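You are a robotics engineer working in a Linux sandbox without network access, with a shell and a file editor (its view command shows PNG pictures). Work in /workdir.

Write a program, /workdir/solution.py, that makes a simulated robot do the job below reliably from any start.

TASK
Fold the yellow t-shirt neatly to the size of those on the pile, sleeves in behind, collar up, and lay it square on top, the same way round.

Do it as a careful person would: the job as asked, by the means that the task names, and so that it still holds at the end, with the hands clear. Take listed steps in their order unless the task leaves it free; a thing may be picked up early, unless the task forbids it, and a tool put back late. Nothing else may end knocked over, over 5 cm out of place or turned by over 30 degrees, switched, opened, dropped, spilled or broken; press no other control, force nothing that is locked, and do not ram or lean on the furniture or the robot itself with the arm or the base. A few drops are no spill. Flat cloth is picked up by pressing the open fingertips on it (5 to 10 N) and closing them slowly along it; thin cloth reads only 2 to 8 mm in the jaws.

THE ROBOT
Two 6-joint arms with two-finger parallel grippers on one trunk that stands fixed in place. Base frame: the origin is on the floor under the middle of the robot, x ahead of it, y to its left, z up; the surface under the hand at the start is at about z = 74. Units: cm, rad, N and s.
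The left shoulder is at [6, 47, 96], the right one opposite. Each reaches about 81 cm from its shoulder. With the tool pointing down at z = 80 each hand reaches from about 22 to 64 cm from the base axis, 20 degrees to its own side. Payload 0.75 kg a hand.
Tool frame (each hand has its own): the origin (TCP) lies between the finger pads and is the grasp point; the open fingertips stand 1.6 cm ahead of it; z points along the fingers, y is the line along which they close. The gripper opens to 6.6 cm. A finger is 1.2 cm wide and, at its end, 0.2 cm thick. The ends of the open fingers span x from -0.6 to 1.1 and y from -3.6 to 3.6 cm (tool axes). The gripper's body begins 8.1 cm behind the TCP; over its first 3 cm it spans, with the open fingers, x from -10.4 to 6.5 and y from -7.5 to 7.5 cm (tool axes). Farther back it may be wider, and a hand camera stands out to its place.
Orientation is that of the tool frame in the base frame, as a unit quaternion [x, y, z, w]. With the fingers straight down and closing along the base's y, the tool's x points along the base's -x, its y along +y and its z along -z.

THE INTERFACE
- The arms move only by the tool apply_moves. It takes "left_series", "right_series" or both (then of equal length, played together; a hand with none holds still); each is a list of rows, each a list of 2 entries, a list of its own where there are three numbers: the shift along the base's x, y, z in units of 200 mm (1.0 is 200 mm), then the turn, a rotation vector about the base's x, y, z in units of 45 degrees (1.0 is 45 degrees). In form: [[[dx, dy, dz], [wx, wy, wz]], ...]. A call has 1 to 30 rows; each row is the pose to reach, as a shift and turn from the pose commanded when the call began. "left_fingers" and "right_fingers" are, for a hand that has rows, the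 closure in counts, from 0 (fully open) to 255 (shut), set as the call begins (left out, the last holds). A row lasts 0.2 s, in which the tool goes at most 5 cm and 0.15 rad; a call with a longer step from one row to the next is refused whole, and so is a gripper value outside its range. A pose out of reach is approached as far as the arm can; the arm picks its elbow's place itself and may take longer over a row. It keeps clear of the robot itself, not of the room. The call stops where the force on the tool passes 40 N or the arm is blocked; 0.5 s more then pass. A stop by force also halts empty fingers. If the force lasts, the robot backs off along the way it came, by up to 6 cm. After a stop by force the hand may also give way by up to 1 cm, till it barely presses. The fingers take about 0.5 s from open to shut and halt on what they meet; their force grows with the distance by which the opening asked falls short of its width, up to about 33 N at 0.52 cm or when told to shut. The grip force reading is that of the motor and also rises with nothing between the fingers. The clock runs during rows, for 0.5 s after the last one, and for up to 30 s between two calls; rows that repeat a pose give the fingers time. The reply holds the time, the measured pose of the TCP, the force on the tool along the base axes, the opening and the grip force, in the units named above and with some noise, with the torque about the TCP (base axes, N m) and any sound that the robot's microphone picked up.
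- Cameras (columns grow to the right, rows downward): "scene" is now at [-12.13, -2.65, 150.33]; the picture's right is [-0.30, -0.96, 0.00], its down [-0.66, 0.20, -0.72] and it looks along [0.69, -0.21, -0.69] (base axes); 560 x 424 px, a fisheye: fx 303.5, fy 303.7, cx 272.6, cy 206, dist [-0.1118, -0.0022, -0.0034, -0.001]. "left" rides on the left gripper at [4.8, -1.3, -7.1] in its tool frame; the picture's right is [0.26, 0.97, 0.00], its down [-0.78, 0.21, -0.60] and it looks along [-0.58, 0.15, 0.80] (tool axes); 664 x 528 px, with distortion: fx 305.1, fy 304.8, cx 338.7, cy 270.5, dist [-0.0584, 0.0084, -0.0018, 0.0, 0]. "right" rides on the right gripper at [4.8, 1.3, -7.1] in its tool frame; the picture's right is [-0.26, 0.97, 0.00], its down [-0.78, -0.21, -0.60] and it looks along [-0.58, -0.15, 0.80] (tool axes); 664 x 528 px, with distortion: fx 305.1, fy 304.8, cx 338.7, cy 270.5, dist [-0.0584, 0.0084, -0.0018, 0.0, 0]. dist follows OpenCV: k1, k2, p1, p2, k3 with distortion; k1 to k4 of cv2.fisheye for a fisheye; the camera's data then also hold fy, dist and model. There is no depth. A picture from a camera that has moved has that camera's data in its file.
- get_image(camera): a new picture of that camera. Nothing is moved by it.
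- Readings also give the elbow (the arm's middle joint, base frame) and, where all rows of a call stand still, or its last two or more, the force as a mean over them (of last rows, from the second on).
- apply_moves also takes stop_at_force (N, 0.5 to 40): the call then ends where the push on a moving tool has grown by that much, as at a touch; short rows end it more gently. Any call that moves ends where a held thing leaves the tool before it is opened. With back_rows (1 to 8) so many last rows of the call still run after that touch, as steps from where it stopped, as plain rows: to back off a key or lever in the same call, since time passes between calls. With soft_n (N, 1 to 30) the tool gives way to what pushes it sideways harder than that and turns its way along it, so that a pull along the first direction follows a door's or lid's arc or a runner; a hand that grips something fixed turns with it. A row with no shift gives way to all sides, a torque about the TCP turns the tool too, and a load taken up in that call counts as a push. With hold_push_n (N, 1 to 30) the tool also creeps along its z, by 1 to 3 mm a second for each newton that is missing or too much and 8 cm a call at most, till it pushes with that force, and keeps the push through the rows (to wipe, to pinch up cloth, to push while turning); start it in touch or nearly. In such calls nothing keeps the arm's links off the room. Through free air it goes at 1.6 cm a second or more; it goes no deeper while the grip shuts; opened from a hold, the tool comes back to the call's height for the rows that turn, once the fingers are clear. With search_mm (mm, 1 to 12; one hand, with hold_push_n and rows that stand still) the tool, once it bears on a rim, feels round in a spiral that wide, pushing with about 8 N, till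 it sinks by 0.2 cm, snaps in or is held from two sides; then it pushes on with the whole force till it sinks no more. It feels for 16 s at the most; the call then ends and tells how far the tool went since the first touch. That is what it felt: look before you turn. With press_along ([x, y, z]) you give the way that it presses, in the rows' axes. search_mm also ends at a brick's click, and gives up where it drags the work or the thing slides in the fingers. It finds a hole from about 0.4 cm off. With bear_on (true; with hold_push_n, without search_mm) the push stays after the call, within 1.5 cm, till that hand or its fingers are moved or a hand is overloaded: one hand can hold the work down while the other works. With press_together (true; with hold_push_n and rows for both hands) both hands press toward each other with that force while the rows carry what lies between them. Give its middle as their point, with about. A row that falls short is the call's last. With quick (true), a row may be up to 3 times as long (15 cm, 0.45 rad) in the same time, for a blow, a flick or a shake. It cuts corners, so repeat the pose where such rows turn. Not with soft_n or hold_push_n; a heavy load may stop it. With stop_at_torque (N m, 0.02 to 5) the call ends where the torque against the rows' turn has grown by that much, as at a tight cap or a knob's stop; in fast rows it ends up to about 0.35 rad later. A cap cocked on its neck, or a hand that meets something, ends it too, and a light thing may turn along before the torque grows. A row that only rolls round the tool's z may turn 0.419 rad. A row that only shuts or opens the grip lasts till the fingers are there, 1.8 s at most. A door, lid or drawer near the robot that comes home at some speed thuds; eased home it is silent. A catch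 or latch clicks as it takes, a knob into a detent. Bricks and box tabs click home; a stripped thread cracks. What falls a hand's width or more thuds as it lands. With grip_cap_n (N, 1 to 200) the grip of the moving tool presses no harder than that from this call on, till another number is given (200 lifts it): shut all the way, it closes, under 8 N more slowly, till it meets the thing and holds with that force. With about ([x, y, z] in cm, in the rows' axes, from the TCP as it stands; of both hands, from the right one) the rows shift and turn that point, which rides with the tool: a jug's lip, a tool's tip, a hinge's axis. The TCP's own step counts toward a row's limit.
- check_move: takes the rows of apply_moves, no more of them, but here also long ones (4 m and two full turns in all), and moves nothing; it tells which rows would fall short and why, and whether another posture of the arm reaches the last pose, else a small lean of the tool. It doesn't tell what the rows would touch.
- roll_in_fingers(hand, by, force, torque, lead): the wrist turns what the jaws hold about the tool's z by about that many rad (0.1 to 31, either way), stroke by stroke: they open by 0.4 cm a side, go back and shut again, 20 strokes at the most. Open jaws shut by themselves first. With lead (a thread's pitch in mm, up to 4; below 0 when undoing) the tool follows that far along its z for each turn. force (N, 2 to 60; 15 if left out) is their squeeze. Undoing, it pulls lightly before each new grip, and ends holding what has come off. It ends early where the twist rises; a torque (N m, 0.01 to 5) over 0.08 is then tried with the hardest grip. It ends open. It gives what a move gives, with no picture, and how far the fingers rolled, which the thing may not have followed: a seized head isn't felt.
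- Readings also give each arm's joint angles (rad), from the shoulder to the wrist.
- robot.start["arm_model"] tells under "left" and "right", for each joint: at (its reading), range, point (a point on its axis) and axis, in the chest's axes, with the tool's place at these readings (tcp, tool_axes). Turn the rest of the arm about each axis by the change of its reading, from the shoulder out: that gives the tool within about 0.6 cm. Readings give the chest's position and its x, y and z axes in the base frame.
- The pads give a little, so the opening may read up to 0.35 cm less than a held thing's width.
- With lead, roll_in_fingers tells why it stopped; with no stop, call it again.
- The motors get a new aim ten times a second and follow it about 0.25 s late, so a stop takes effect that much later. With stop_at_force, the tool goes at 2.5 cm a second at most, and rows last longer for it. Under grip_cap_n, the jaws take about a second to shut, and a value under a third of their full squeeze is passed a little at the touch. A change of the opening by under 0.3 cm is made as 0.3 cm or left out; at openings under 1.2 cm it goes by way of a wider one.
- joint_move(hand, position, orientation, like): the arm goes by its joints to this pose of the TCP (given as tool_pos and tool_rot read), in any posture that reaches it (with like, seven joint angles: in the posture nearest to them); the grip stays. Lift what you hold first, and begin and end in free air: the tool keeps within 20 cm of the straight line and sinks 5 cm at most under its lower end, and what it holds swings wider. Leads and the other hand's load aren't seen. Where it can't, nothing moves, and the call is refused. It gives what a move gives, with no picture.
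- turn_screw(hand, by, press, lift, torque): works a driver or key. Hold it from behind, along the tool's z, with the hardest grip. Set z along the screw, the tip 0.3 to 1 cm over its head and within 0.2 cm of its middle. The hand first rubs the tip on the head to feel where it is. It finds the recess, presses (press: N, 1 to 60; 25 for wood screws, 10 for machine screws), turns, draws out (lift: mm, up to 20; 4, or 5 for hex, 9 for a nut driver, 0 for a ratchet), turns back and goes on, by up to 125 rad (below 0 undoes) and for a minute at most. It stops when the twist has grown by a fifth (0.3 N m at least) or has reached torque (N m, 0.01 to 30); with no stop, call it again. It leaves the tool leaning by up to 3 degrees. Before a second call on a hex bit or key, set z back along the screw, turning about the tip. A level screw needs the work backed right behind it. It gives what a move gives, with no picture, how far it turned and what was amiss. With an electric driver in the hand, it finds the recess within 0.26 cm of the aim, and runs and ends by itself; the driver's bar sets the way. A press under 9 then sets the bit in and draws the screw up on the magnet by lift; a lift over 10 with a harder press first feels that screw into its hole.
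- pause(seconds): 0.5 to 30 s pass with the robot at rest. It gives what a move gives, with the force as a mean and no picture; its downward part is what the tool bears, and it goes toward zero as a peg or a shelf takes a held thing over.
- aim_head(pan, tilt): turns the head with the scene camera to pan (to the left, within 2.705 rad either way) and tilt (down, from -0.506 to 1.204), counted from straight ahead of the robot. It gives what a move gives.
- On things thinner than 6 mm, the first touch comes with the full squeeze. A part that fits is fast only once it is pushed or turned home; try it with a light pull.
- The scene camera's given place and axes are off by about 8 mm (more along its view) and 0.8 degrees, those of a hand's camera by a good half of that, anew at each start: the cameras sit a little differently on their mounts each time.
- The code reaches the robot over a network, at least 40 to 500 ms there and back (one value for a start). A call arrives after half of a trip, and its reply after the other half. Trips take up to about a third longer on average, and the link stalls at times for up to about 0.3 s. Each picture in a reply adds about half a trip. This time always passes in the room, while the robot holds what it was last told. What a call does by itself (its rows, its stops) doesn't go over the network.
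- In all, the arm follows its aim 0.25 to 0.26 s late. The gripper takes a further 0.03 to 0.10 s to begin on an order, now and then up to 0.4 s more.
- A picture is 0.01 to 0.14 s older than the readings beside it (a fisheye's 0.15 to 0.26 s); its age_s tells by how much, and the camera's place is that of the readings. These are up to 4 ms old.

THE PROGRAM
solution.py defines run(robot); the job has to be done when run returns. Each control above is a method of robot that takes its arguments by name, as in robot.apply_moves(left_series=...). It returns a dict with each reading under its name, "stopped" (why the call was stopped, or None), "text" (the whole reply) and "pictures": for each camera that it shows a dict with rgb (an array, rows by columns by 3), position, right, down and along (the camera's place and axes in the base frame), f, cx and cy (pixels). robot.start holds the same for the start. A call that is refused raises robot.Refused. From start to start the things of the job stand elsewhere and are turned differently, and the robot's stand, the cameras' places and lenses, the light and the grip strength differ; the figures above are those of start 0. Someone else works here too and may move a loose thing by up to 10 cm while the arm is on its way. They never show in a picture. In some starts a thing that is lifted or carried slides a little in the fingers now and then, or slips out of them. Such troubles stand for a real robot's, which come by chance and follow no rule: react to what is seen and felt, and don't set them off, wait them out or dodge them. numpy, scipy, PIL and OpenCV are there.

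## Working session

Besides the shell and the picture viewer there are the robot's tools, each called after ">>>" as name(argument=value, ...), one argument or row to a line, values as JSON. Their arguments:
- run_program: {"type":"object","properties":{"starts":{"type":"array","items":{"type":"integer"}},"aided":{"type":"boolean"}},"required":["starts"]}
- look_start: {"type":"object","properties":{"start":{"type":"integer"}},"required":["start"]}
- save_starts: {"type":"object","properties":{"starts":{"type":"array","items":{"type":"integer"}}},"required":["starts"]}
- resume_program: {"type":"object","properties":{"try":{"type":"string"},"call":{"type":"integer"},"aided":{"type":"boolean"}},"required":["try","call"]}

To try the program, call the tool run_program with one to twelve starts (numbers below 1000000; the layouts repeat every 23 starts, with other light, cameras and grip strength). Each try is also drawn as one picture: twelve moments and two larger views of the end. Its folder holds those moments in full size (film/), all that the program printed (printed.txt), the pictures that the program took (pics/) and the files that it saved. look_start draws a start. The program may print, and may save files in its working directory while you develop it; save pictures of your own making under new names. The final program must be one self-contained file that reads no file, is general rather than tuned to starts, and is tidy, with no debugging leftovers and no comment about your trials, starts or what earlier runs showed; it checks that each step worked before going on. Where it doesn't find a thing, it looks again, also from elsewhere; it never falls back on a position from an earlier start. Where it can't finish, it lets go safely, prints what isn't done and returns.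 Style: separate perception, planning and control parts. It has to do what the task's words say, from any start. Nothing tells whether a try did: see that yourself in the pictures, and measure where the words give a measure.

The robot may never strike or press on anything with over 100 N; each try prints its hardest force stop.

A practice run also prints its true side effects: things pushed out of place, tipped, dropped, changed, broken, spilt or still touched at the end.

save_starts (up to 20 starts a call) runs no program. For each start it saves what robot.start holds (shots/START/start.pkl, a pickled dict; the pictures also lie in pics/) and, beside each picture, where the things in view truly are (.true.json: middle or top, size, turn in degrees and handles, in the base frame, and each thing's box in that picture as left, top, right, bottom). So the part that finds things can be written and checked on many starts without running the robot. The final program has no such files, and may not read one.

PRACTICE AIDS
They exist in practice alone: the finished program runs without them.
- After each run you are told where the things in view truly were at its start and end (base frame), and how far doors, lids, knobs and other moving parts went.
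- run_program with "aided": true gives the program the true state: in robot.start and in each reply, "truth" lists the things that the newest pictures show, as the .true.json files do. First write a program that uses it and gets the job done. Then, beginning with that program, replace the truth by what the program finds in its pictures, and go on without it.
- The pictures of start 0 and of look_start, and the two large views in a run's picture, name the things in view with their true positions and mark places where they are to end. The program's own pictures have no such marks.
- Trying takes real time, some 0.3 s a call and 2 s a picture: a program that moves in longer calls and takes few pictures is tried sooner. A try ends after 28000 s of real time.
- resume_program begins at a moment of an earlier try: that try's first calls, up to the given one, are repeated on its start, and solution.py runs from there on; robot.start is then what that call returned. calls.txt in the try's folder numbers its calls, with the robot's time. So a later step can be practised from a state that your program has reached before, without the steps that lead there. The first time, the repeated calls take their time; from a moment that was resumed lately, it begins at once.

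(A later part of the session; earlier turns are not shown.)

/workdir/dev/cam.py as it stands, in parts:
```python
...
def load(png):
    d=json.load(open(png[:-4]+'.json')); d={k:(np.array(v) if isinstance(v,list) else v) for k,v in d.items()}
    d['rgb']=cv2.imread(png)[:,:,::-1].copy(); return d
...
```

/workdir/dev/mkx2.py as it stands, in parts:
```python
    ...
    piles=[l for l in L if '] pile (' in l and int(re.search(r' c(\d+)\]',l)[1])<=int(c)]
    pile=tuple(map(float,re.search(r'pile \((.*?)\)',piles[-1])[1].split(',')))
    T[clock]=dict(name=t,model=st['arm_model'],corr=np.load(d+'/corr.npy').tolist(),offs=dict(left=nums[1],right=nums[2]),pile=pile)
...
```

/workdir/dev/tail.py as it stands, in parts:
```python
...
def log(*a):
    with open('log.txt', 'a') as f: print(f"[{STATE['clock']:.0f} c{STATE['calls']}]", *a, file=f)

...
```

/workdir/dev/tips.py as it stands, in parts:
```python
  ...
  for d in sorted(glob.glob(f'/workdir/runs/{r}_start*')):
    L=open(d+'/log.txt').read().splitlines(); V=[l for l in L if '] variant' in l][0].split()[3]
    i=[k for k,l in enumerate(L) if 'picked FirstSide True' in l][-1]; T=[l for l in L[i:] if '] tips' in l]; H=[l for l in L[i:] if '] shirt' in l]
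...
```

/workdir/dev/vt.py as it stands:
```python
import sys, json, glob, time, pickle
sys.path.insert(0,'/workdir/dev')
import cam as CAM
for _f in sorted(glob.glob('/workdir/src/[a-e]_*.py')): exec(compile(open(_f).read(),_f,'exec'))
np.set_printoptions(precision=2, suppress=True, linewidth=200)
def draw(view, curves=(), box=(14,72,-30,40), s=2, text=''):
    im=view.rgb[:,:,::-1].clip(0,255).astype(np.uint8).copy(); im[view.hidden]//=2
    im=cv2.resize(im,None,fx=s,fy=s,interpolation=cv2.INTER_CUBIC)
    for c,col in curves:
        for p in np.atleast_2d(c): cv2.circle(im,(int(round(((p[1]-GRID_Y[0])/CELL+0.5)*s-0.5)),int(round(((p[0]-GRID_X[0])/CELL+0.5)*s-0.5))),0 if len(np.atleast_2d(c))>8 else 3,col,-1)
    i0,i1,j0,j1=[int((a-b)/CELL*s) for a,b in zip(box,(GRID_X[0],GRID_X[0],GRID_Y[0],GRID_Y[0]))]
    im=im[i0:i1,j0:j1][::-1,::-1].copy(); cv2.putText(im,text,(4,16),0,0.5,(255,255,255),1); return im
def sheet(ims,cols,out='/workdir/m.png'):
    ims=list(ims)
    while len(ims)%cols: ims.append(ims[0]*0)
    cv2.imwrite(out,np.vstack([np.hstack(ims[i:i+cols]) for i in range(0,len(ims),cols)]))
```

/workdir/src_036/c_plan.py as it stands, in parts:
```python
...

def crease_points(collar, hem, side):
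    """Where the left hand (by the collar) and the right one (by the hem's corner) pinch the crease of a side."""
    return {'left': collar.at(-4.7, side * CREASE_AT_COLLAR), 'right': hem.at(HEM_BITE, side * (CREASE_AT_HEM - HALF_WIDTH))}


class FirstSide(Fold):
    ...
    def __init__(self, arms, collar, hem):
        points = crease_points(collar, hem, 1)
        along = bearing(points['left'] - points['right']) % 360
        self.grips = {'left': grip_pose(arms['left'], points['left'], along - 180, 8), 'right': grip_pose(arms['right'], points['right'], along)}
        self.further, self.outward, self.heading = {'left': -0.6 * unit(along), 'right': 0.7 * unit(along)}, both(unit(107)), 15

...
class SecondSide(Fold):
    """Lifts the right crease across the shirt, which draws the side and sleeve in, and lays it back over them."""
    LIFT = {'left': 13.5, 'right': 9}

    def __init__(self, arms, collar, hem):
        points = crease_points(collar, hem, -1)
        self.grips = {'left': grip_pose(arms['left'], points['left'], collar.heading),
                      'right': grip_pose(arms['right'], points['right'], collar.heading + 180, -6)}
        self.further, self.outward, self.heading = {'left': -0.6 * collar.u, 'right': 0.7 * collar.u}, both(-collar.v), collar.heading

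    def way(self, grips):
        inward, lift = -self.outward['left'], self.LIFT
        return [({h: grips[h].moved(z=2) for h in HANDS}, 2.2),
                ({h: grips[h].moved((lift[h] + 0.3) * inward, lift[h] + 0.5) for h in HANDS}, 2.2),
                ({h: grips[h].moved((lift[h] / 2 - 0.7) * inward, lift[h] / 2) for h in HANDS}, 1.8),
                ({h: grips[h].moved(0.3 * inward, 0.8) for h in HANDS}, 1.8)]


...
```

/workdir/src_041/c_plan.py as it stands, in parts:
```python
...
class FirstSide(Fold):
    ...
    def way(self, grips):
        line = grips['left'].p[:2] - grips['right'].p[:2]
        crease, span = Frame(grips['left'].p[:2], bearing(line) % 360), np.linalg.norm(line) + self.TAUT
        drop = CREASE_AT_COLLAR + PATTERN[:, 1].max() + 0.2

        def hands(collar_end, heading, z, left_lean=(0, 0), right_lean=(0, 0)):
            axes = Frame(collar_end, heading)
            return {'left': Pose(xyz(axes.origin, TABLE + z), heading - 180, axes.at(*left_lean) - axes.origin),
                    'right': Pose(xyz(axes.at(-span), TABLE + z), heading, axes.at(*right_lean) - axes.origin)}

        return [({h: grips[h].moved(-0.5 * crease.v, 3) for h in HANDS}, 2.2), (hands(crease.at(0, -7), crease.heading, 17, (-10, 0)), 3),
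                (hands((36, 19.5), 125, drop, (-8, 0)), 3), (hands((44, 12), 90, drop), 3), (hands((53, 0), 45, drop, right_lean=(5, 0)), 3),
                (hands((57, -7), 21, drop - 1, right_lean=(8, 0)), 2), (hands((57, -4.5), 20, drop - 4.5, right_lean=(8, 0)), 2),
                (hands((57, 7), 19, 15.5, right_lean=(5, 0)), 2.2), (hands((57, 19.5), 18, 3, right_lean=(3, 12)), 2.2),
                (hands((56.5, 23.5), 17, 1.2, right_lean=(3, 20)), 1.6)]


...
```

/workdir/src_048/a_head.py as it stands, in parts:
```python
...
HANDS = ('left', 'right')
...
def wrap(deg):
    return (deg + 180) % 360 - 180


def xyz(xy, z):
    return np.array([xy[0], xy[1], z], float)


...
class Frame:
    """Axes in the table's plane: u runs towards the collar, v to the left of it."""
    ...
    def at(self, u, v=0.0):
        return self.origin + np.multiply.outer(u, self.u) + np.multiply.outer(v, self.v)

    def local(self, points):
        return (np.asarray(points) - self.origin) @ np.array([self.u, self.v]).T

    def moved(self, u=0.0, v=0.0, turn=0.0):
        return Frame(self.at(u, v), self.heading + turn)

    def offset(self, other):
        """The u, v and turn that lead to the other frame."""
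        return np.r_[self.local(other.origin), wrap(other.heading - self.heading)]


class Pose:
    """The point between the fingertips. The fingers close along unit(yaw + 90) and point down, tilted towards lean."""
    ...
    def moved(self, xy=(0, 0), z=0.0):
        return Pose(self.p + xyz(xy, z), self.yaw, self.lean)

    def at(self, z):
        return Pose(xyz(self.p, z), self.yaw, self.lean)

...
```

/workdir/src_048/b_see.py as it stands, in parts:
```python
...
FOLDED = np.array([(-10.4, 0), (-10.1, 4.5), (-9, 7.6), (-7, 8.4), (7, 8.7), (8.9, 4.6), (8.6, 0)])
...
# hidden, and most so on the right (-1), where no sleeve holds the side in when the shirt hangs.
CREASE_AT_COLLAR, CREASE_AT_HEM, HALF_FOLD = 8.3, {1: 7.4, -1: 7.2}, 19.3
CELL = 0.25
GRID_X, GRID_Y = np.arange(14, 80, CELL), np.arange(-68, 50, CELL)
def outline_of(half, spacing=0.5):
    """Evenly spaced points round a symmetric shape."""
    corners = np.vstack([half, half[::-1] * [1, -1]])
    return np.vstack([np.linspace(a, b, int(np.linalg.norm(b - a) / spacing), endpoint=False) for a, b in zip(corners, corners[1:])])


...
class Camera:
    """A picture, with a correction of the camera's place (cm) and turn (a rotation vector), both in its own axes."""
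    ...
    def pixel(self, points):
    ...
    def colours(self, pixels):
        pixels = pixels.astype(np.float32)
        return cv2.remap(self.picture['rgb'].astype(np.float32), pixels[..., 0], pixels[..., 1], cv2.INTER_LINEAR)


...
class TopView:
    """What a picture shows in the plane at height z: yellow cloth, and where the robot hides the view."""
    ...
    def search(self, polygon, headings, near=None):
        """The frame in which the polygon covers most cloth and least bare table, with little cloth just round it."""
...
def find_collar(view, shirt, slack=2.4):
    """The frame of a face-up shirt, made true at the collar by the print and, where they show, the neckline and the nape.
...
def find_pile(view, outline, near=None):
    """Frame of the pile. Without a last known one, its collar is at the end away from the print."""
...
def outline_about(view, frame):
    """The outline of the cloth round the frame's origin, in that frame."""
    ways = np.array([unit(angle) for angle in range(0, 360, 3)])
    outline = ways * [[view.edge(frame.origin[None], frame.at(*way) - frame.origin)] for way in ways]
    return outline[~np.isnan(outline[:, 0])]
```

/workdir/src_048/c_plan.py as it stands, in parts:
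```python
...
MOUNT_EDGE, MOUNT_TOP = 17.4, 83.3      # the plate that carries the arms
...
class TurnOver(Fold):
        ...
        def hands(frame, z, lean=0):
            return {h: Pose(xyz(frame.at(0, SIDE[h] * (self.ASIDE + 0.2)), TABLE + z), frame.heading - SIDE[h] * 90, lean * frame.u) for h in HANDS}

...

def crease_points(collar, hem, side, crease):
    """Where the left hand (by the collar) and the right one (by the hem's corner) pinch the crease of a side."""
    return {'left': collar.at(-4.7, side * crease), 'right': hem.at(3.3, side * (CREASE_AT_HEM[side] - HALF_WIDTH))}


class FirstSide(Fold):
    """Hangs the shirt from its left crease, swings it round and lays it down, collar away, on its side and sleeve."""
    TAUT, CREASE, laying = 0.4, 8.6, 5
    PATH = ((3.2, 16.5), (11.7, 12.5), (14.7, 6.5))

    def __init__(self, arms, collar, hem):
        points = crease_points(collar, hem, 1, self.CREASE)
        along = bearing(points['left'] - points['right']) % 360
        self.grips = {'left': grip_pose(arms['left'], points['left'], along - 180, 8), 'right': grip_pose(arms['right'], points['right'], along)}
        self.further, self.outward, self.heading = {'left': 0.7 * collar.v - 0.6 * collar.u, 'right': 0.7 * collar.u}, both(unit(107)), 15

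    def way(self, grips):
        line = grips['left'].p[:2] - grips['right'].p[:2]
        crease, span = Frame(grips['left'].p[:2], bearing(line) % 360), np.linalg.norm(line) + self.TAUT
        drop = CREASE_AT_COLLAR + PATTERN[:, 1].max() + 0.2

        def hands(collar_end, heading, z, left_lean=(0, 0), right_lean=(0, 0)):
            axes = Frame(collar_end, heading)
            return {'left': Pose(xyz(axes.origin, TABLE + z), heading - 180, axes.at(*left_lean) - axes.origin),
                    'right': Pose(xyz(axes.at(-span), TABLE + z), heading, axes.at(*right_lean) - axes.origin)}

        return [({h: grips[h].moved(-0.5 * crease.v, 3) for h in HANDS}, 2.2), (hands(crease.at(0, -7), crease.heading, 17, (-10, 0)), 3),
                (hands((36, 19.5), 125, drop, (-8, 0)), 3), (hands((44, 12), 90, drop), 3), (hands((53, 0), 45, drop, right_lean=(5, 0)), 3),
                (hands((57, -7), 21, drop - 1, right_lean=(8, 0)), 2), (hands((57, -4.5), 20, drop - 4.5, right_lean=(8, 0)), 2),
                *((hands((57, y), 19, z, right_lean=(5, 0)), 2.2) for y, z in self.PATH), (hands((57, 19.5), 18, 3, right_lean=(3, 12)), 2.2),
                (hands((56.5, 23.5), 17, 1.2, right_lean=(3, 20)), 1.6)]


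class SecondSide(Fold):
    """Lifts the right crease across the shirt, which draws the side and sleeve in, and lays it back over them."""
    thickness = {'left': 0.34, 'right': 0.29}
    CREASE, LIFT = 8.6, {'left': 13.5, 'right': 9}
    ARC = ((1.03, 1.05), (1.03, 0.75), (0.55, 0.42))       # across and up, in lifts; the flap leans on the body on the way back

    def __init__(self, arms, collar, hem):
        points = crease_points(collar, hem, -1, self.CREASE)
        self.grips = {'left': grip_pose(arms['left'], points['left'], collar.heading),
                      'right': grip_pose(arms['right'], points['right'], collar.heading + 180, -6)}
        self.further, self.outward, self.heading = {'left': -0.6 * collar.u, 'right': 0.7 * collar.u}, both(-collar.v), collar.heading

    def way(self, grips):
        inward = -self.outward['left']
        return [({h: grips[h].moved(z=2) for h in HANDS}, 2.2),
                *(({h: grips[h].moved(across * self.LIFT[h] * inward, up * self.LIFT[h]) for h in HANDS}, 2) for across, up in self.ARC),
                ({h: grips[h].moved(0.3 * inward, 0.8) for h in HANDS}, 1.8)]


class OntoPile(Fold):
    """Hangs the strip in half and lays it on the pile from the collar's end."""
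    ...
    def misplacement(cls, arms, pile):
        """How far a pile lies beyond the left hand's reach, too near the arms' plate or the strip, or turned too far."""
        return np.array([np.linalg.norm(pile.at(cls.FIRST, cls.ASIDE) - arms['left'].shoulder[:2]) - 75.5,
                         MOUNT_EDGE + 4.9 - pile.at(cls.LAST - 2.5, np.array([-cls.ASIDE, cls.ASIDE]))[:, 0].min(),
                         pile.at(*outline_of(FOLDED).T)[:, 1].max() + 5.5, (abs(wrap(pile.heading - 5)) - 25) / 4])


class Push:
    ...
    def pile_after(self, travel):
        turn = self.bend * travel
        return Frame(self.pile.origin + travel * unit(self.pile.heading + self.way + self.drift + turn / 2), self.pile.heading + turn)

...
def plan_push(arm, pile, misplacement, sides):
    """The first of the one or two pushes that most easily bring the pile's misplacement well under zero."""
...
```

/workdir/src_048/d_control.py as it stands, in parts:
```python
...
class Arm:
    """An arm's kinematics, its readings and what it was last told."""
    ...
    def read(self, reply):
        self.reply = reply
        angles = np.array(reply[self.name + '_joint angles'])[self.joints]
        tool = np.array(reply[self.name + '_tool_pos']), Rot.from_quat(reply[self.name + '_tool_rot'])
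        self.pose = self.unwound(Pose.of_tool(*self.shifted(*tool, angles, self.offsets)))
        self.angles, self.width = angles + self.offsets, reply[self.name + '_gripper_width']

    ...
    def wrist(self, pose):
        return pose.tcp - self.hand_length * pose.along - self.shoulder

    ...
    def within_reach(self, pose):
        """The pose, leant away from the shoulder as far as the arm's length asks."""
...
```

```bash
cd /workdir/dev; cat > wr.py <<'E'
exec(open("vt.py").read())
import re
a=Arm('left',pickle.load(open('/workdir/shots/417/start.pkl','rb'))); print(a.hand_length,a.shoulder)
R=[]
for d in sorted(glob.glob('/workdir/runs/0[34]*_start*')):
    try: L=open(d+'/log.txt').read().splitlines()
    except: continue
    i=[k for k,l in enumerate(L) if 'picked OntoPile True' in l]
    if not i: continue
    pl=[l for l in L[:i[-1]] if '] pile' in l][-1]; x,y,h=map(float,re.search(r'\((.*?)\)',pl)[1].split(','))
    P=Frame((x,y),h); pose=Pose(xyz(P.at(OntoPile.LAST,3),81),h-90,-42*P.v); pose=a.within_reach(pose)
    st=[l[l.index('STOP'):][:110] for l in L[i[-1]:i[-1]+4] if 'STOP' in l]
    R.append((*(a.wrist(pose)+a.shoulder),x,y,h,d[-12:],st))
for r in sorted(R)[:25]: print(np.array(r[:6]),*r[6:])
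print(len(R)); print([r for r in sorted(R)[25:] if r[-1]])
E
python wr.py
```

```text
19.971775083852712 [ 5.98 47.01 95.99]
[ 19.42  -7.93  97.03  28.6  -24.5    6.  ] s/034_start7 []
[ 19.55 -10.14  93.33  33.8  -26.    27.  ] 048_start417 ["STOP left hand : row 7 (row 7: the arm would meet the robot's body; short by 1.4 cm and 0.017 rad) l [ 26.3 -2"]
[ 20.19 -10.05  95.48  34.3  -24.4   25.  ] s/039_start3 []
[ 20.49  -4.33  97.03  35.   -16.5   27.  ] 048_start419 []
[ 20.69  -4.63  97.03  35.2  -16.8   27.  ] s/039_start5 []
[ 20.7   -9.64  90.39  34.9  -27.2   28.  ] s/032_start3 ["STOP left hand : row 7 (row 7: the arm would meet the robot's body; short by 1.1 cm and 0.017 rad) l [ 26.7 -2", "STOP left hand : row 1 (row 1: the arm would meet the robot's body; short by 1.6 cm and 0.017 rad) l [ 26.5 -2"]
[ 22.61  -4.5   97.03  33.2  -20.2   11.  ] 046_start401 []
[ 22.91  -4.7   97.03  33.5  -20.4   11.  ] 048_start401 []
[ 22.97 -39.5   83.92  29.3  -52.8   96.  ] s/032_start9 ['STOP left hand : row 28 (row 28: joint 2, 6 at its end (1 is at the shoulder); short by 0.9 cm and 0.052 rad) ']
[ 23.28  -5.92  97.03  33.6  -21.8   10.  ] /039_start10 []
[ 23.3   -9.17  96.84  36.5  -23.    21.  ] 046_start409 []
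[ 23.47  -9.13  95.33  37.2  -24.2   22.  ] /037_start18 []
[ 23.9   -4.1   97.03  31.6  -21.4    1.  ] /034_start17 []
[ 23.93  -4.3   97.03  33.4  -20.7    7.  ] 041_start318 []
[ 24.35  -8.37  88.73  39.4  -26.1   30.  ] s/032_start5 []
[ 24.7    0.23  97.03  32.1  -17.2   -0.  ] 041_start316 []
[ 24.7    0.23  97.03  32.1  -17.2   -0.  ] 043_start316 []
[ 24.7    0.23  97.03  32.1  -17.2   -0.  ] 044_start316 []
[ 24.71  -2.98  97.03  33.6  -19.7    5.  ] 046_start410 []
[ 24.83  -6.8   97.03  34.3  -23.2    7.  ] /032_start10 []
[ 25.    -6.93  97.03  33.   -24.1    2.  ] /037_start11 []
[ 25.1   -3.32  97.03  33.7  -20.2    4.  ] 046_start403 []
[ 25.31  -5.58  97.03  34.2  -22.3    5.  ] /032_start12 []
[ 25.51   2.16  97.03  32.6  -15.4   -1.  ] 046_start408 []
[ 25.51  -4.87  97.03  39.8  -17.3   26.  ] 041_start301 []
83
[]
```

```bash
cd /workdir; python - <<'E'
import re
p='src/c_plan.py'; s=open(p).read()
s=s.replace("""    TAUT, CREASE, laying = 0.4, 8.6, 5
    PATH = ((3.2, 16.5), (11.7, 12.5), (14.7, 6.5))
""","""    TAUT, laying = 0.4, 3
""")
s=s.replace("""*((hands((57, y), 19, z, right_lean=(5, 0)), 2.2) for y, z in self.PATH), (hands""","""(hands((57, 7), 19, 15.5, right_lean=(5, 0)), 2.2), (hands""")
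s=s.replace("def crease_points(collar, hem, side, crease):","def crease_points(collar, hem, side):").replace("collar.at(-4.7, side * crease)","collar.at(-4.7, side * CREASE_AT_COLLAR)")
s=s.replace("crease_points(collar, hem, 1, self.CREASE)","crease_points(collar, hem, 1)").replace("crease_points(collar, hem, -1, self.CREASE)","crease_points(collar, hem, -1)")
s=s.replace("CREASE, LIFT = 8.6, {'left': 13.5, 'right': 9}","LIFT = {'left': 13.5, 'right': 9}")
s=s.replace('''        """How far a pile lies beyond the left hand's reach, too near the arms' plate or the strip, or turned too far."""
        return np.array([np.linalg.norm(pile.at(cls.FIRST, cls.ASIDE) - arms['left'].shoulder[:2]) - 75.5,
                         MOUNT_EDGE + 4.9 - pile.at(cls.LAST - 2.5, np.array([-cls.ASIDE, cls.ASIDE]))[:, 0].min(),
''','''        """How far a pile lies beyond the left hand's reach, too near the arms' plate, the trunk or the strip, or turned too far."""
        wrist = pile.at(cls.LAST, cls.ASIDE + arms['left'].hand_length * np.sin(np.radians(cls.LEAN)))
        return np.array([np.linalg.norm(pile.at(cls.FIRST, cls.ASIDE) - arms['left'].shoulder[:2]) - 75.5,
                         MOUNT_EDGE + 4.9 - pile.at(cls.LAST - 2.5, np.array([-cls.ASIDE, cls.ASIDE]))[:, 0].min(), MOUNT_EDGE + 4.4 - wrist[0],
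''')
open(p,'w').write(s)
p='src/b_see.py'; s=open(p).read()
s=s.replace("CREASE_AT_COLLAR, CREASE_AT_HEM, HALF_FOLD = 8.3, {1: 7.4, -1: 7.2}, 19.3","CREASE_AT_COLLAR, CREASE_AT_HEM, HALF_FOLD = 8.4, {1: 7.7, -1: 7.2}, 19.3")
open(p,'w').write(s)
E
diff -r src src_048; cat dev/pu.py
```

```text
diff -r src/b_see.py src_048/b_see.py
17c17
< CREASE_AT_COLLAR, CREASE_AT_HEM, HALF_FOLD = 8.4, {1: 7.7, -1: 7.2}, 19.3
---
> CREASE_AT_COLLAR, CREASE_AT_HEM, HALF_FOLD = 8.3, {1: 7.4, -1: 7.2}, 19.3
diff -r src/c_plan.py src_048/c_plan.py
89c89
< def crease_points(collar, hem, side):
---
> def crease_points(collar, hem, side, crease):
91c91
<     return {'left': collar.at(-4.7, side * CREASE_AT_COLLAR), 'right': hem.at(3.3, side * (CREASE_AT_HEM[side] - HALF_WIDTH))}
---
>     return {'left': collar.at(-4.7, side * crease), 'right': hem.at(3.3, side * (CREASE_AT_HEM[side] - HALF_WIDTH))}
96c96,97
<     TAUT, laying = 0.4, 3
---
>     TAUT, CREASE, laying = 0.4, 8.6, 5
>     PATH = ((3.2, 16.5), (11.7, 12.5), (14.7, 6.5))
99c100
<         points = crease_points(collar, hem, 1)
---
>         points = crease_points(collar, hem, 1, self.CREASE)
117c118
<                 (hands((57, 7), 19, 15.5, right_lean=(5, 0)), 2.2), (hands((57, 19.5), 18, 3, right_lean=(3, 12)), 2.2),
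---
>                 *((hands((57, y), 19, z, right_lean=(5, 0)), 2.2) for y, z in self.PATH), (hands((57, 19.5), 18, 3, right_lean=(3, 12)), 2.2),
124c125
<     LIFT = {'left': 13.5, 'right': 9}
---
>     CREASE, LIFT = 8.6, {'left': 13.5, 'right': 9}
128c129
<         points = crease_points(collar, hem, -1)
---
>         points = crease_points(collar, hem, -1, self.CREASE)
167,168c168
<         """How far a pile lies beyond the left hand's reach, too near the arms' plate, the trunk or the strip, or turned too far."""
<         wrist = pile.at(cls.LAST, cls.ASIDE + arms['left'].hand_length * np.sin(np.radians(cls.LEAN)))
---
>         """How far a pile lies beyond the left hand's reach, too near the arms' plate or the strip, or turned too far."""
170c170
<                          MOUNT_EDGE + 4.9 - pile.at(cls.LAST - 2.5, np.array([-cls.ASIDE, cls.ASIDE]))[:, 0].min(), MOUNT_EDGE + 4.4 - wrist[0],
---
>                          MOUNT_EDGE + 4.9 - pile.at(cls.LAST - 2.5, np.array([-cls.ASIDE, cls.ASIDE]))[:, 0].min(),
from st import *
num=lambda s:np.array(list(map(float,s.split())))
for r in sys.argv[1:]:
  for d in dirs(r):
    L=stage_pics(d); P=[]
    for c,k,l in L:
        if k=='pile':
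            m=re.search(r'\((-?[\d.]+),(-?[\d.]+),(-?\d+)\)',l); f=Frame((float(m[1]),float(m[2])),float(m[3]))
            t=[f.moved(*num(x)) for x in re.findall(r'true \[(.*?)\]',l)]
            if len(t)==2: P.append(t)
    if len(P)<3: continue
    zs=[float(x) for c,k,l in L if k=='shoved' for x in re.findall(r'>([\d.]+)',l)]
    print(d[-7:],L[0][2].split('{')[-1][:26].strip(),'n',sum(k=='shoved' for _,k,_ in L),'rel0',P[0][0].offset(P[0][1]).round(1),'rel1',P[-1][0].offset(P[-1][1]).round(1),'top',P[0][0].offset(P[-1][0]).round(1),'low',P[0][1].offset(P[-1][1]).round(1),'z',zs and (min(zs),max(zs)))
```

```bash
cd /workdir/dev; cat > pp.py <<'E'
exec(open("vt.py").read())
C=pickle.load(open('calib.pkl','rb'))
sides={0: (10.2, 0), 90: (9.1, 0), 180: (9.8, 0), -90: (8.9, 0)}
for s in range(23):
    st=pickle.load(open(f'/workdir/shots/{s}/start.pkl','rb')); arms={h:Arm(h,st) for h in HANDS}
    T=C[s][1]; tp=max(T[1:],key=lambda t:t['centre'][2]); home=Frame(tp['centre'][:2],wrap(tp['yaw']+90)); P=home; out=[]
    for name,mis in (('in',lambda p:OntoPile.misplacement(arms,p)),('back',lambda p:np.abs(home.offset(p))/[1,1,4]-1.6)):
        for c in range(8):
            if mis(P).max()<0.3*max(0,c-2): break
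            t=time.process_time(); push=plan_push(arms['right'],P,mis,sides)
            if push is None: out.append('None'); break
            tr=push.length if push.length<14 else min(18,.65*push.length); P=push.pile_after(tr); out.append(f'{push.way}:{tr:.0f}')
        out.append(f'-> ({P.origin[0]:.1f},{P.origin[1]:.1f},{P.heading:.0f}) {mis(P).max():.1f} |')
    print(s,f'({home.origin[0]:.1f},{home.origin[1]:.1f},{home.heading:.0f})',*out)
E
python pp.py
```

```text
0 (45.3,-44.9,0) 90:18 90:10 -> (41.8,-16.8,13) -1.2 | -90:18 -90:10 -> (45.5,-44.5,2) -1.2 |
1 (33.6,-38.9,-2) 90:13 90:7 -> (34.3,-18.4,-2) -1.2 | -90:13 -90:7 -> (33.6,-38.5,-2) -1.2 |
2 (44.1,-27.0,18) 90:9 -> (41.3,-18.3,18) -1.2 | -90:9 -> (44.0,-26.6,18) -1.2 |
3 (41.4,-41.6,18) 90:13 90:8 -> (34.9,-21.5,17) -1.2 | -90:14 -90:7 -> (40.9,-41.3,17) -1.2 |
4 (35.7,-41.7,-5) 90:17 90:9 -> (37.8,-15.6,-4) -1.2 | -90:17 -90:9 -> (36.1,-41.3,-4) -1.2 |
5 (39.4,-26.5,30) 90:6 -> (36.7,-21.2,25) -1.2 | -90:6 -> (39.5,-26.8,28) -1.2 |
6 (36.8,-29.3,-5) 90:13 -> (37.7,-15.9,-3) -1.2 | -90:13 -> (37.0,-28.9,-3) -1.2 |
7 (28.9,-31.0,0) -90:6 90:14 90:7 -> (33.7,-16.4,-13) -1.1 | -90:10 -90:5 -> (29.7,-31.5,-2) -0.8 |
8 (49.7,-25.7,7) 90:9 -> (46.0,-17.1,26) -0.7 | -90:10 -> (49.3,-26.2,9) -1.2 |
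9 (39.4,-30.7,-30) -90:9 90:15 90:8 -> (39.6,-15.5,1) -1.2 | -90:17 -90:10 90:13 -> (39.9,-30.5,-28) -1.2 |
10 (34.7,-26.8,9) 90:6 -> (33.8,-21.3,9) -1.2 | -90:5 -> (34.6,-26.4,9) -1.2 |
11 (31.2,-26.0,12) 90:15 -90:12 -> (33.1,-22.5,11) -0.5 | -90:10 90:8 -> (31.8,-25.4,14) -0.9 |
12 (35.1,-45.9,0) 90:16 90:9 -> (33.8,-20.1,4) -1.2 | -90:17 -90:9 -> (35.2,-45.5,2) -1.2 |
13 (39.4,-27.5,-10) 90:12 -> (39.9,-15.8,3) -1.2 | -90:12 -> (39.4,-27.9,-8) -1.2 |
14 (37.9,-38.7,-10) 90:15 90:8 -> (39.6,-15.5,1) -1.2 | -90:15 -90:9 -> (38.2,-38.8,-8) -1.2 |
15 (34.6,-37.1,-19) 90:14 90:8 -> (38.6,-15.4,-3) -1.2 | -90:14 -90:8 -> (34.6,-37.5,-17) -1.2 |
16 (37.6,-36.7,-4) 90:13 90:7 -> (38.0,-16.5,0) -1.2 | -90:13 -90:7 -> (37.6,-36.3,-2) -1.2 |
17 (31.8,-30.3,-6) 90:9 90:5 -> (33.7,-16.0,-8) -1.2 | -90:9 -90:5 -> (31.8,-29.9,-8) -1.2 |
18 (42.5,-41.5,14) 90:14 90:8 -> (37.2,-20.3,14) -1.2 | -90:14 -90:8 -> (42.6,-41.9,14) -1.2 |
19 (35.5,-45.0,-6) 90:17 90:10 -> (35.8,-18.4,2) -1.2 | -90:17 -90:9 -> (35.4,-44.6,-4) -1.2 |
20 (46.9,-47.7,-2) 90:18 90:13 -> (42.5,-17.0,16) -1.2 | -90:18 -90:13 -> (46.9,-47.3,-0) -1.2 |
21 (35.4,-27.4,-10) 90:12 -> (37.0,-15.8,-6) -1.2 | -90:11 -> (35.6,-27.0,-8) -1.2 |
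22 (49.2,-47.7,12) 90:18 90:14 -> (39.3,-17.3,20) -1.2 | -90:18 -90:14 -> (48.7,-47.5,14) -1.2 |
```

```bash
cd /workdir/dev; cat > insp.py <<'E'
exec(open("vt.py").read())
import os
ims=[]
for r in sys.argv[1:]:
  for d in sorted(glob.glob(f'/workdir/runs/{r}_start*')):
    if not os.path.exists(d+'/close.pkl'): continue
    c=pickle.load(open(d+'/close.pkl','rb')); pile=Frame(c['pile'][:2],c['pile'][2]); s,slabs=c['things']
    try:
        view=TopView(Camera(c['pic']),79.6)
        f=find_pile(view,outline_of(FOLDED),pile); o=outline_about(view,f); col=find_collar(view,f.moved(10.5))
        top=Frame(slabs[0]['centre'][:2],slabs[0]['yaw']+90)
        print(d[-12:],pile.offset(f).round(1),'size',np.ptp(o,axis=0).round(1),len(o),'collar',f.offset(col.moved(-0.7)).round(1),'true',top.local(s['neck'][:2]).round(1))
    except Trouble as e: print(d[-12:],e)
E
python insp.py 046 048
```

```text
046_start400 [ 2.6 -1.7 -5.7] size [21.1 18.6] 108 collar [ 9.4 -0.7  2. ] true [ 9.2 -3.1]
046_start401 [0.3 1.2 2.2] size [21.8 20. ] 118 collar [ 9.6 -4.1 -1. ] true [ 9.7 -4.2]
046_start402 [ 0.3 -0.6 -1.2] size [20.9 19.8] 101 collar [ 9.5 -0.3  5. ] true [ 9.7 -0.1]
046_start403 [ 1.4 -2.6 -6.5] size [22.6 18.6] 107 collar [9.1 1.1 7. ] true [10.5 -0.7]
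046_start404 [1.7 0.4 5. ] size [21.9 19.1] 110 collar [ 9.3 -0.  -6. ] true [10.5 -0.5]
046_start405 [ 2.4 -1.6 -2.9] size [20.7 18.1] 105 collar [9.7 0.8 4. ] true [10.3 -0.5]
046_start406 [ 0.6 -1.7 -4.5] size [21.5 19.4] 120 collar [10.1  0.8 10. ] true [9.1 0.4]
046_start407 [-1.3  2.  -6.3] size [21.6 18.1] 106 collar [9.4 0.7 6. ] true [ 9.5 -0.2]
046_start408 [-0.8  0.7 -9.5] size [22.3 19.9] 120 collar [9.1 0.3 5. ] true [ 9.6 -1.4]
046_start409 [ 1.1 -0.3 -7.8] size [20.8 18.5] 114 collar [ 9.7 -0.2 -2. ] true [ 9.8 -0.6]
046_start410 no yellow cloth is in view
046_start411 [ 0.1 -2.5 -5.7] size [22.4 20.5] 108 collar [9.2 1.2 4. ] true [10.1 -0.5]
048_start401 [ 0.5  1.7 -6.6] size [22.8 19.6] 112 collar [9.  0.4 5. ] true [ 9.7 -0.5]
048_start412 [ 1.9 -0.  -4.6] size [20.8 19. ] 108 collar [9.  0.6 3. ] true [9.8 0.4]
048_start413 [ -0.5   0.2 -12.9] size [22.9 20.6] 110 collar [ 9.4  3.7 17. ] true [9.5 1.3]
048_start414 [ 1.3 -3.4 -4.8] size [21.8 19.4] 111 collar [9.6 1.5 7. ] true [9.6 0.7]
048_start415 [ 0.7 -0.5 -8.4] size [21.8 18.6] 106 collar [9.3 0.6 5. ] true [10.3 -1.9]
048_start416 [-0.2  1.2 -3.9] size [20.1 18.5] 114 collar [ 9.6 -0.4  4. ] true [ 9.4 -0.4]
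048_start417 [ 2.5 -0.4 -6.1] size [21.1 21. ] 120 collar [ 9.1 -1.9  0. ] true [10.3 -2. ]
048_start418 [ 1.9 -0.9 -0.5] size [22.3 19.4] 107 collar [ 9.8 -0.3  8. ] true [10.6  0.2]
048_start419 [ 1.7 -0.9 -0.8] size [21.6 19.2] 110 collar [9. 0. 2.] true [10.2 -0.1]
048_start420 [ 1.4 -1.7 -4.4] size [22.1 19.2] 107 collar [9.6 0.8 5. ] true [10.4 -1.3]
048_start421 [ 0.9 -0.9  5.1] size [20.6 18.4] 109 collar [ 9.6 -0.4  0. ] true [10.4  0.3]
048_start422 [1.5 0.1 3.1] size [17.8 19.3] 86 collar [ 9.   0.5 -1. ] true [9.6 1.4]
```

```bash
cd /workdir/dev; cat > wb.py <<'E'
exec(open("vt.py").read())
import os
def stats(pic):
    cam=Camera(pic); xy=np.stack(np.meshgrid(GRID_X,GRID_Y,indexing='ij'),-1)
    rgb=cv2.GaussianBlur(cam.colours(cam.pixel(np.dstack([xy,np.full(xy.shape[:2],74.5)]))),(0,0),0.8)
    w,l=rgb[...,0]-rgb[...,2],rgb.sum(-1)+1; q=w/l; ok=l>60
    y=ok&(q>0.2); t=ok&~y
    return np.median(q[t]),np.median(l[t]),np.median(q[y]) if y.any() else 0,np.median(l[y]) if y.any() else 0
R=[]
for d in sorted(glob.glob('/workdir/shots/*')):
    st=pickle.load(open(d+'/start.pkl','rb')); R.append((*stats(st['pictures']['scene']),int(os.path.basename(d))))
R=np.array(R); print(len(R)); print(R[np.argsort(R[:,0])][[0,1,2,-5,-4,-3,-2,-1]]); print(R.min(0),R.max(0), R.std(0))
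for r in ('046','048'):
  for d in sorted(glob.glob(f'/workdir/runs/{r}_start*')):
    print(d[-3:],np.array(stats(pickle.load(open(d+'/close.pkl','rb'))['pic'])))
E
python wb.py
```

```text
81
[[ -0.18 247.45   0.25 284.17  17.  ]
 [ -0.17 240.71   0.25 282.46 421.  ]
 [ -0.16 345.66   0.25 391.43  52.  ]
 [ -0.08 286.38   0.33 360.38  38.  ]
 [ -0.07 290.83   0.33 352.59  15.  ]
 [ -0.07 280.54   0.33 347.27  44.  ]
 [ -0.07 257.48   0.34 308.29   1.  ]
 [ -0.07 289.33   0.34 352.74   9.  ]]
[ -0.18 196.9    0.25 237.04   0.  ] [ -0.07 387.8    0.34 445.06 422.  ] [  0.02  35.09   0.02  36.87 165.56]
400 [ -0.13 349.96   0.27 414.32]
401 [ -0.09 328.83   0.3  410.38]
402 [ -0.06 261.28   0.34 348.87]
403 [ -0.1  314.98   0.29 387.94]
404 [ -0.12 272.24   0.29 346.03]
405 [ -0.14 300.61   0.27 369.63]
406 [ -0.07 294.76   0.33 378.54]
407 [ -0.12 287.46   0.29 357.13]
408 [ -0.1  319.84   0.3  409.07]
409 [ -0.12 270.91   0.28 327.52]
410 [ -0.02 278.97   0.38 346.27]
411 [ -0.12 320.45   0.28 372.6 ]
401 [ -0.09 329.81   0.3  418.36]
412 [ -0.08 250.68   0.32 319.07]
413 [ -0.1  301.18   0.3  370.81]
414 [ -0.09 288.31   0.31 360.01]
415 [ -0.11 368.65   0.28 457.57]
416 [ -0.1  280.44   0.31 354.62]
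417 [ -0.1  276.27   0.3  323.44]
418 [ -0.07 331.53   0.32 419.86]
419 [ -0.12 246.39   0.3  302.34]
420 [ -0.12 274.97   0.29 352.17]
421 [ -0.16 316.87   0.25 375.79]
422 [ -0.12 281.29   0.3  323.97]
```

View /workdir/runs/048_start419/film.png

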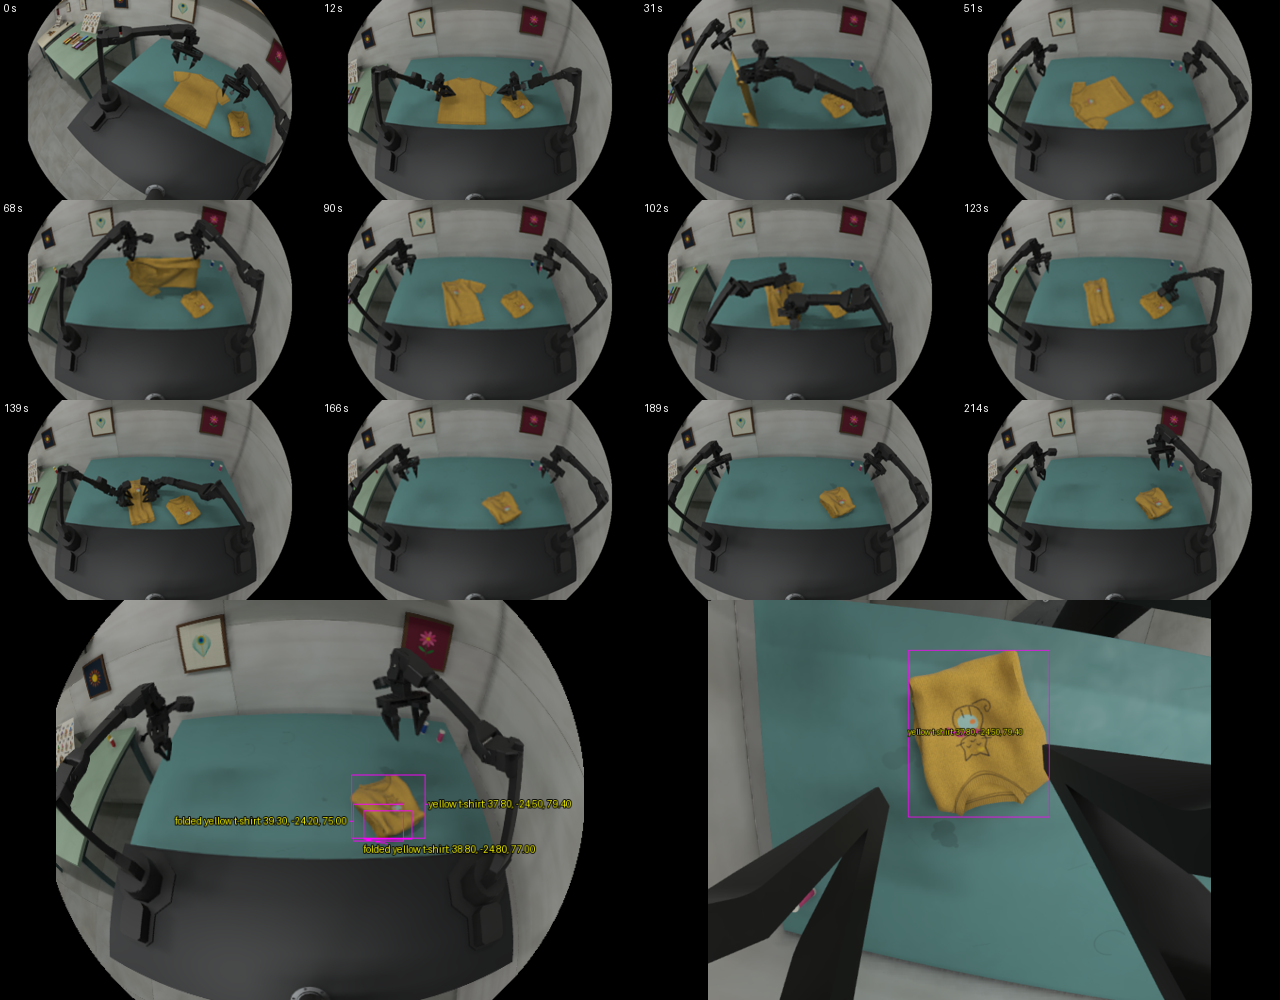

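```bash
cd /workdir/dev; cat > wb2.py <<'E'
exec(open("vt.py").read())
import os
def stats(pic):
    cam=Camera(pic); xy=np.stack(np.meshgrid(GRID_X,GRID_Y,indexing='ij'),-1)
    rgb=cv2.GaussianBlur(cam.colours(cam.pixel(np.dstack([xy,np.full(xy.shape[:2],74.5)]))),(0,0),0.8)
    t=rgb[...,1]>1.25*rgb[...,0]+5; m=np.median(rgb[t],0)
    return (*m,m[1]/m[0],t.mean())
R=np.array([stats(pickle.load(open(d+'/start.pkl','rb'))['pictures']['scene']) for d in sorted(glob.glob('/workdir/shots/*'))]); print(np.median(R,0),R.min(0),R.max(0))
R=np.array([stats(pickle.load(open(f,'rb'))['pic']) for f in glob.glob('/workdir/runs/0[34]*/close.pkl')]); print(len(R),np.median(R,0),R.min(0),R.max(0))
E
python wb2.py; cat st.py; cat cam.py | head -40
```

```text
[ 70.93 105.87 101.74   1.48   0.56] [49.18 75.26 77.9   1.35  0.43] [106.04 152.12 150.46   1.69   0.62]
84 [ nan  nan  nan  nan 0.32] [nan nan nan nan  0.] [ nan  nan  nan  nan 0.48]
"""st.py run stage cols box scale : top views at the look that precedes a 'shirt' log line (stage index, -1 last)"""
from vt import *
import re,os
def stage_pics(d):
    out=[]
    for l in open(d+'/log.txt'):
        m=re.match(r'\[\d+ c(\d+)\] (\w+)',l)
        if m: out.append((int(m[1]),m[2],l))
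    return out
def pic_at(d,c):
    fs=sorted(glob.glob(d+'/pics/*.png'),key=lambda f:int(os.path.basename(f).split('_')[0]))[3:]
    return fs[sum('get_image' in l for l in open(d+'/calls.txt').readlines()[:c])-1]
def after_lay(d,k):
    """the first look after the k-th carry (1-based)"""
    L=stage_pics(d); idx=[i for i,x in enumerate(L) if x[1]=='laid']
    if len(idx)<k: return None
    nxt=[x for x in L[idx[k-1]:] if x[1] in('shirt','pile','outline','Traceback')]
    return pic_at(d,nxt[0][0]) if nxt else None
def view_of(d,f,z=TABLE+0.4):
    p=CAM.load(f); c=np.load(d+'/corr.npy')
    if int(d.split('/')[-1][:3])<=28: A=np.array([p[k] for k in('right','down','along')]); c=np.r_[A@c[:3],A@c[3:]]
    return TopView(Camera(p,c),z)
def dirs(run): return sorted(glob.glob(f'/workdir/runs/{run}_start*'),key=lambda d:int(d.split('start')[1]))
BOX={1:(16,72,-18,46),2:(16,66,-14,30),3:(16,66,-2,30),4:(18,52,-34,0)}
if __name__=='__main__':
    ims=[]; run,cols,s=sys.argv[1],int(sys.argv[2]),float(sys.argv[3]); ks=list(map(int,sys.argv[4:]))
    for k in ks:
      for d in dirs(run):
        f=after_lay(d,k)
        if f: ims.append(draw(view_of(d,f,TABLE+(4.5 if k==4 else 0.4)),box=BOX[min(ks)],s=s,text=d.split('start')[1]))
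    sheet(ims,cols)
import numpy as np, cv2, json, pickle
def load(png):
    d=json.load(open(png[:-4]+'.json')); d={k:(np.array(v) if isinstance(v,list) else v) for k,v in d.items()}
    d['rgb']=cv2.imread(png)[:,:,::-1].copy(); return d
def project(c,P):
    P=np.asarray(P,float); D=P-c['position']
    x,y,z=D@c['right'],D@c['down'],D@c['along']
    k=c['dist']
    if c['model']=='fisheye':
        r=np.hypot(x,y)+1e-9; t=np.arctan2(r,z); td=t*(1+k[0]*t**2+k[1]*t**4+k[2]*t**6+k[3]*t**8)
        a,b=x/r*td,y/r*td; ok=t<1.2
    else:
        ok=z>0.5; z=np.where(ok,z,1); x=x/z;y=y/z; r2=x*x+y*y; ok&=r2<3.0
        g=1+k[0]*r2+k[1]*r2**2+k[4]*r2**3
        a=x*g+2*k[2]*x*y+k[3]*(r2+2*x*x); b=y*g+k[2]*(r2+2*y*y)+2*k[3]*x*y
    uv=np.stack([c['f']*a+c['cx'],c['fy']*b+c['cy']],-1); uv[~ok]=-1e4
    return uv
def ray(c,uv):
    uv=np.asarray(uv,float).reshape(-1,1,2); K=np.array([[c['f'],0,c['cx']],[0,c['fy'],c['cy']],[0,0,1]])
    n=(cv2.fisheye.undistortPoints(uv,K,np.array(c['dist'],float)) if c['model']=='fisheye' else cv2.undistortPoints(uv,K,np.array(c['dist'],float))).reshape(-1,2)
    return n[:,:1]*c['right']+n[:,1:]*c['down']+c['along']
def onplane(c,uv,z):
    d=ray(c,uv); return c['position']+d*((z-c['position'][2])/d[:,2:])
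def ortho(c,z=74.3,xr=(10,80),yr=(-62,48),s=10,grid=True):
    xs=np.arange(xr[1],xr[0],-1/s); ys=np.arange(yr[1],yr[0],-1/s)
    X,Y=np.meshgrid(xs,ys,indexing='ij'); uv=project(c,np.stack([X,Y,np.full_like(X,z)],-1)).astype(np.float32)
    im=cv2.remap(c['rgb'][:,:,::-1].copy(),uv[...,0],uv[...,1],cv2.INTER_CUBIC)
    if grid:
        for x in range(int(np.ceil(xr[0]/5)*5),int(xr[1])+1,5):
            for y in range(int(np.ceil(yr[0]/5)*5),int(yr[1])+1,5):
                cv2.circle(im,(int(round((yr[1]-y)*s)),int(round((xr[1]-x)*s))),1,(255,255,255),-1)
            if x%10==0: cv2.putText(im,str(x),(2,int((xr[1]-x)*s)+4),0,0.4,(255,255,255),1)
        for y in range(int(np.ceil(yr[0]/10)*10),int(yr[1])+1,10): cv2.putText(im,str(y),(int((yr[1]-y)*s)-8,12),0,0.4,(255,255,255),1)
    return im
numpy/_core/fromnumeric.py:3860: RuntimeWarning: Mean of empty slice.
  return _methods._mean(a, axis=axis, dtype=dtype,
numpy/_core/_methods.py:136: RuntimeWarning: invalid value encountered in divide
  ret = um.true_divide(
```

```bash
cd /workdir/dev; cat > wb2.py <<'E'
exec(open("vt.py").read())
import os
def stats(pic):
    cam=Camera(pic); xy=np.stack(np.meshgrid(GRID_X,GRID_Y,indexing='ij'),-1)
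    rgb=cv2.GaussianBlur(cam.colours(cam.pixel(np.dstack([xy,np.full(xy.shape[:2],74.5)]))),(0,0),0.8)
    t=rgb[...,1]>1.12*rgb[...,0]+5; m=np.median(rgb[t],0)
    return (*m,m[1]/m[0],t.mean())
R=np.array([stats(pickle.load(open(d+'/start.pkl','rb'))['pictures']['scene']) for d in sorted(glob.glob('/workdir/shots/*'))]); print(np.median(R,0),R.min(0),R.max(0))
F=glob.glob('/workdir/runs/0[34]*/close.pkl')
R=np.array([stats(pickle.load(open(f,'rb'))['pic']) for f in F]); print(len(R),np.nanmedian(R,0),np.nanmin(R,0),np.nanmax(R,0))
for i in np.argsort(np.nan_to_num(R[:,3]))[:4]: print(F[i],R[i])
E
python wb2.py 2>/dev/null
```

```text
[ 70.81 105.11 101.09   1.48   0.59] [49.06 75.   77.54  1.34  0.46] [105.7  151.53 149.02   1.69   0.64]
84 [ 81.69 121.74 119.41   1.48   0.33] [64.51 96.09 92.79  1.26  0.18] [116.16 169.18 157.13   1.6    0.49]
/workdir/runs/046_start410/close.pkl [ 88.12 111.29  97.99   1.26   0.23]
/workdir/runs/039_start21/close.pkl [ 96.86 133.53 123.03   1.38   0.37]
/workdir/runs/032_start21/close.pkl [ 88.99 123.42 113.64   1.39   0.33]
/workdir/runs/034_start21/close.pkl [ 88.18 122.47 112.68   1.39   0.32]
```

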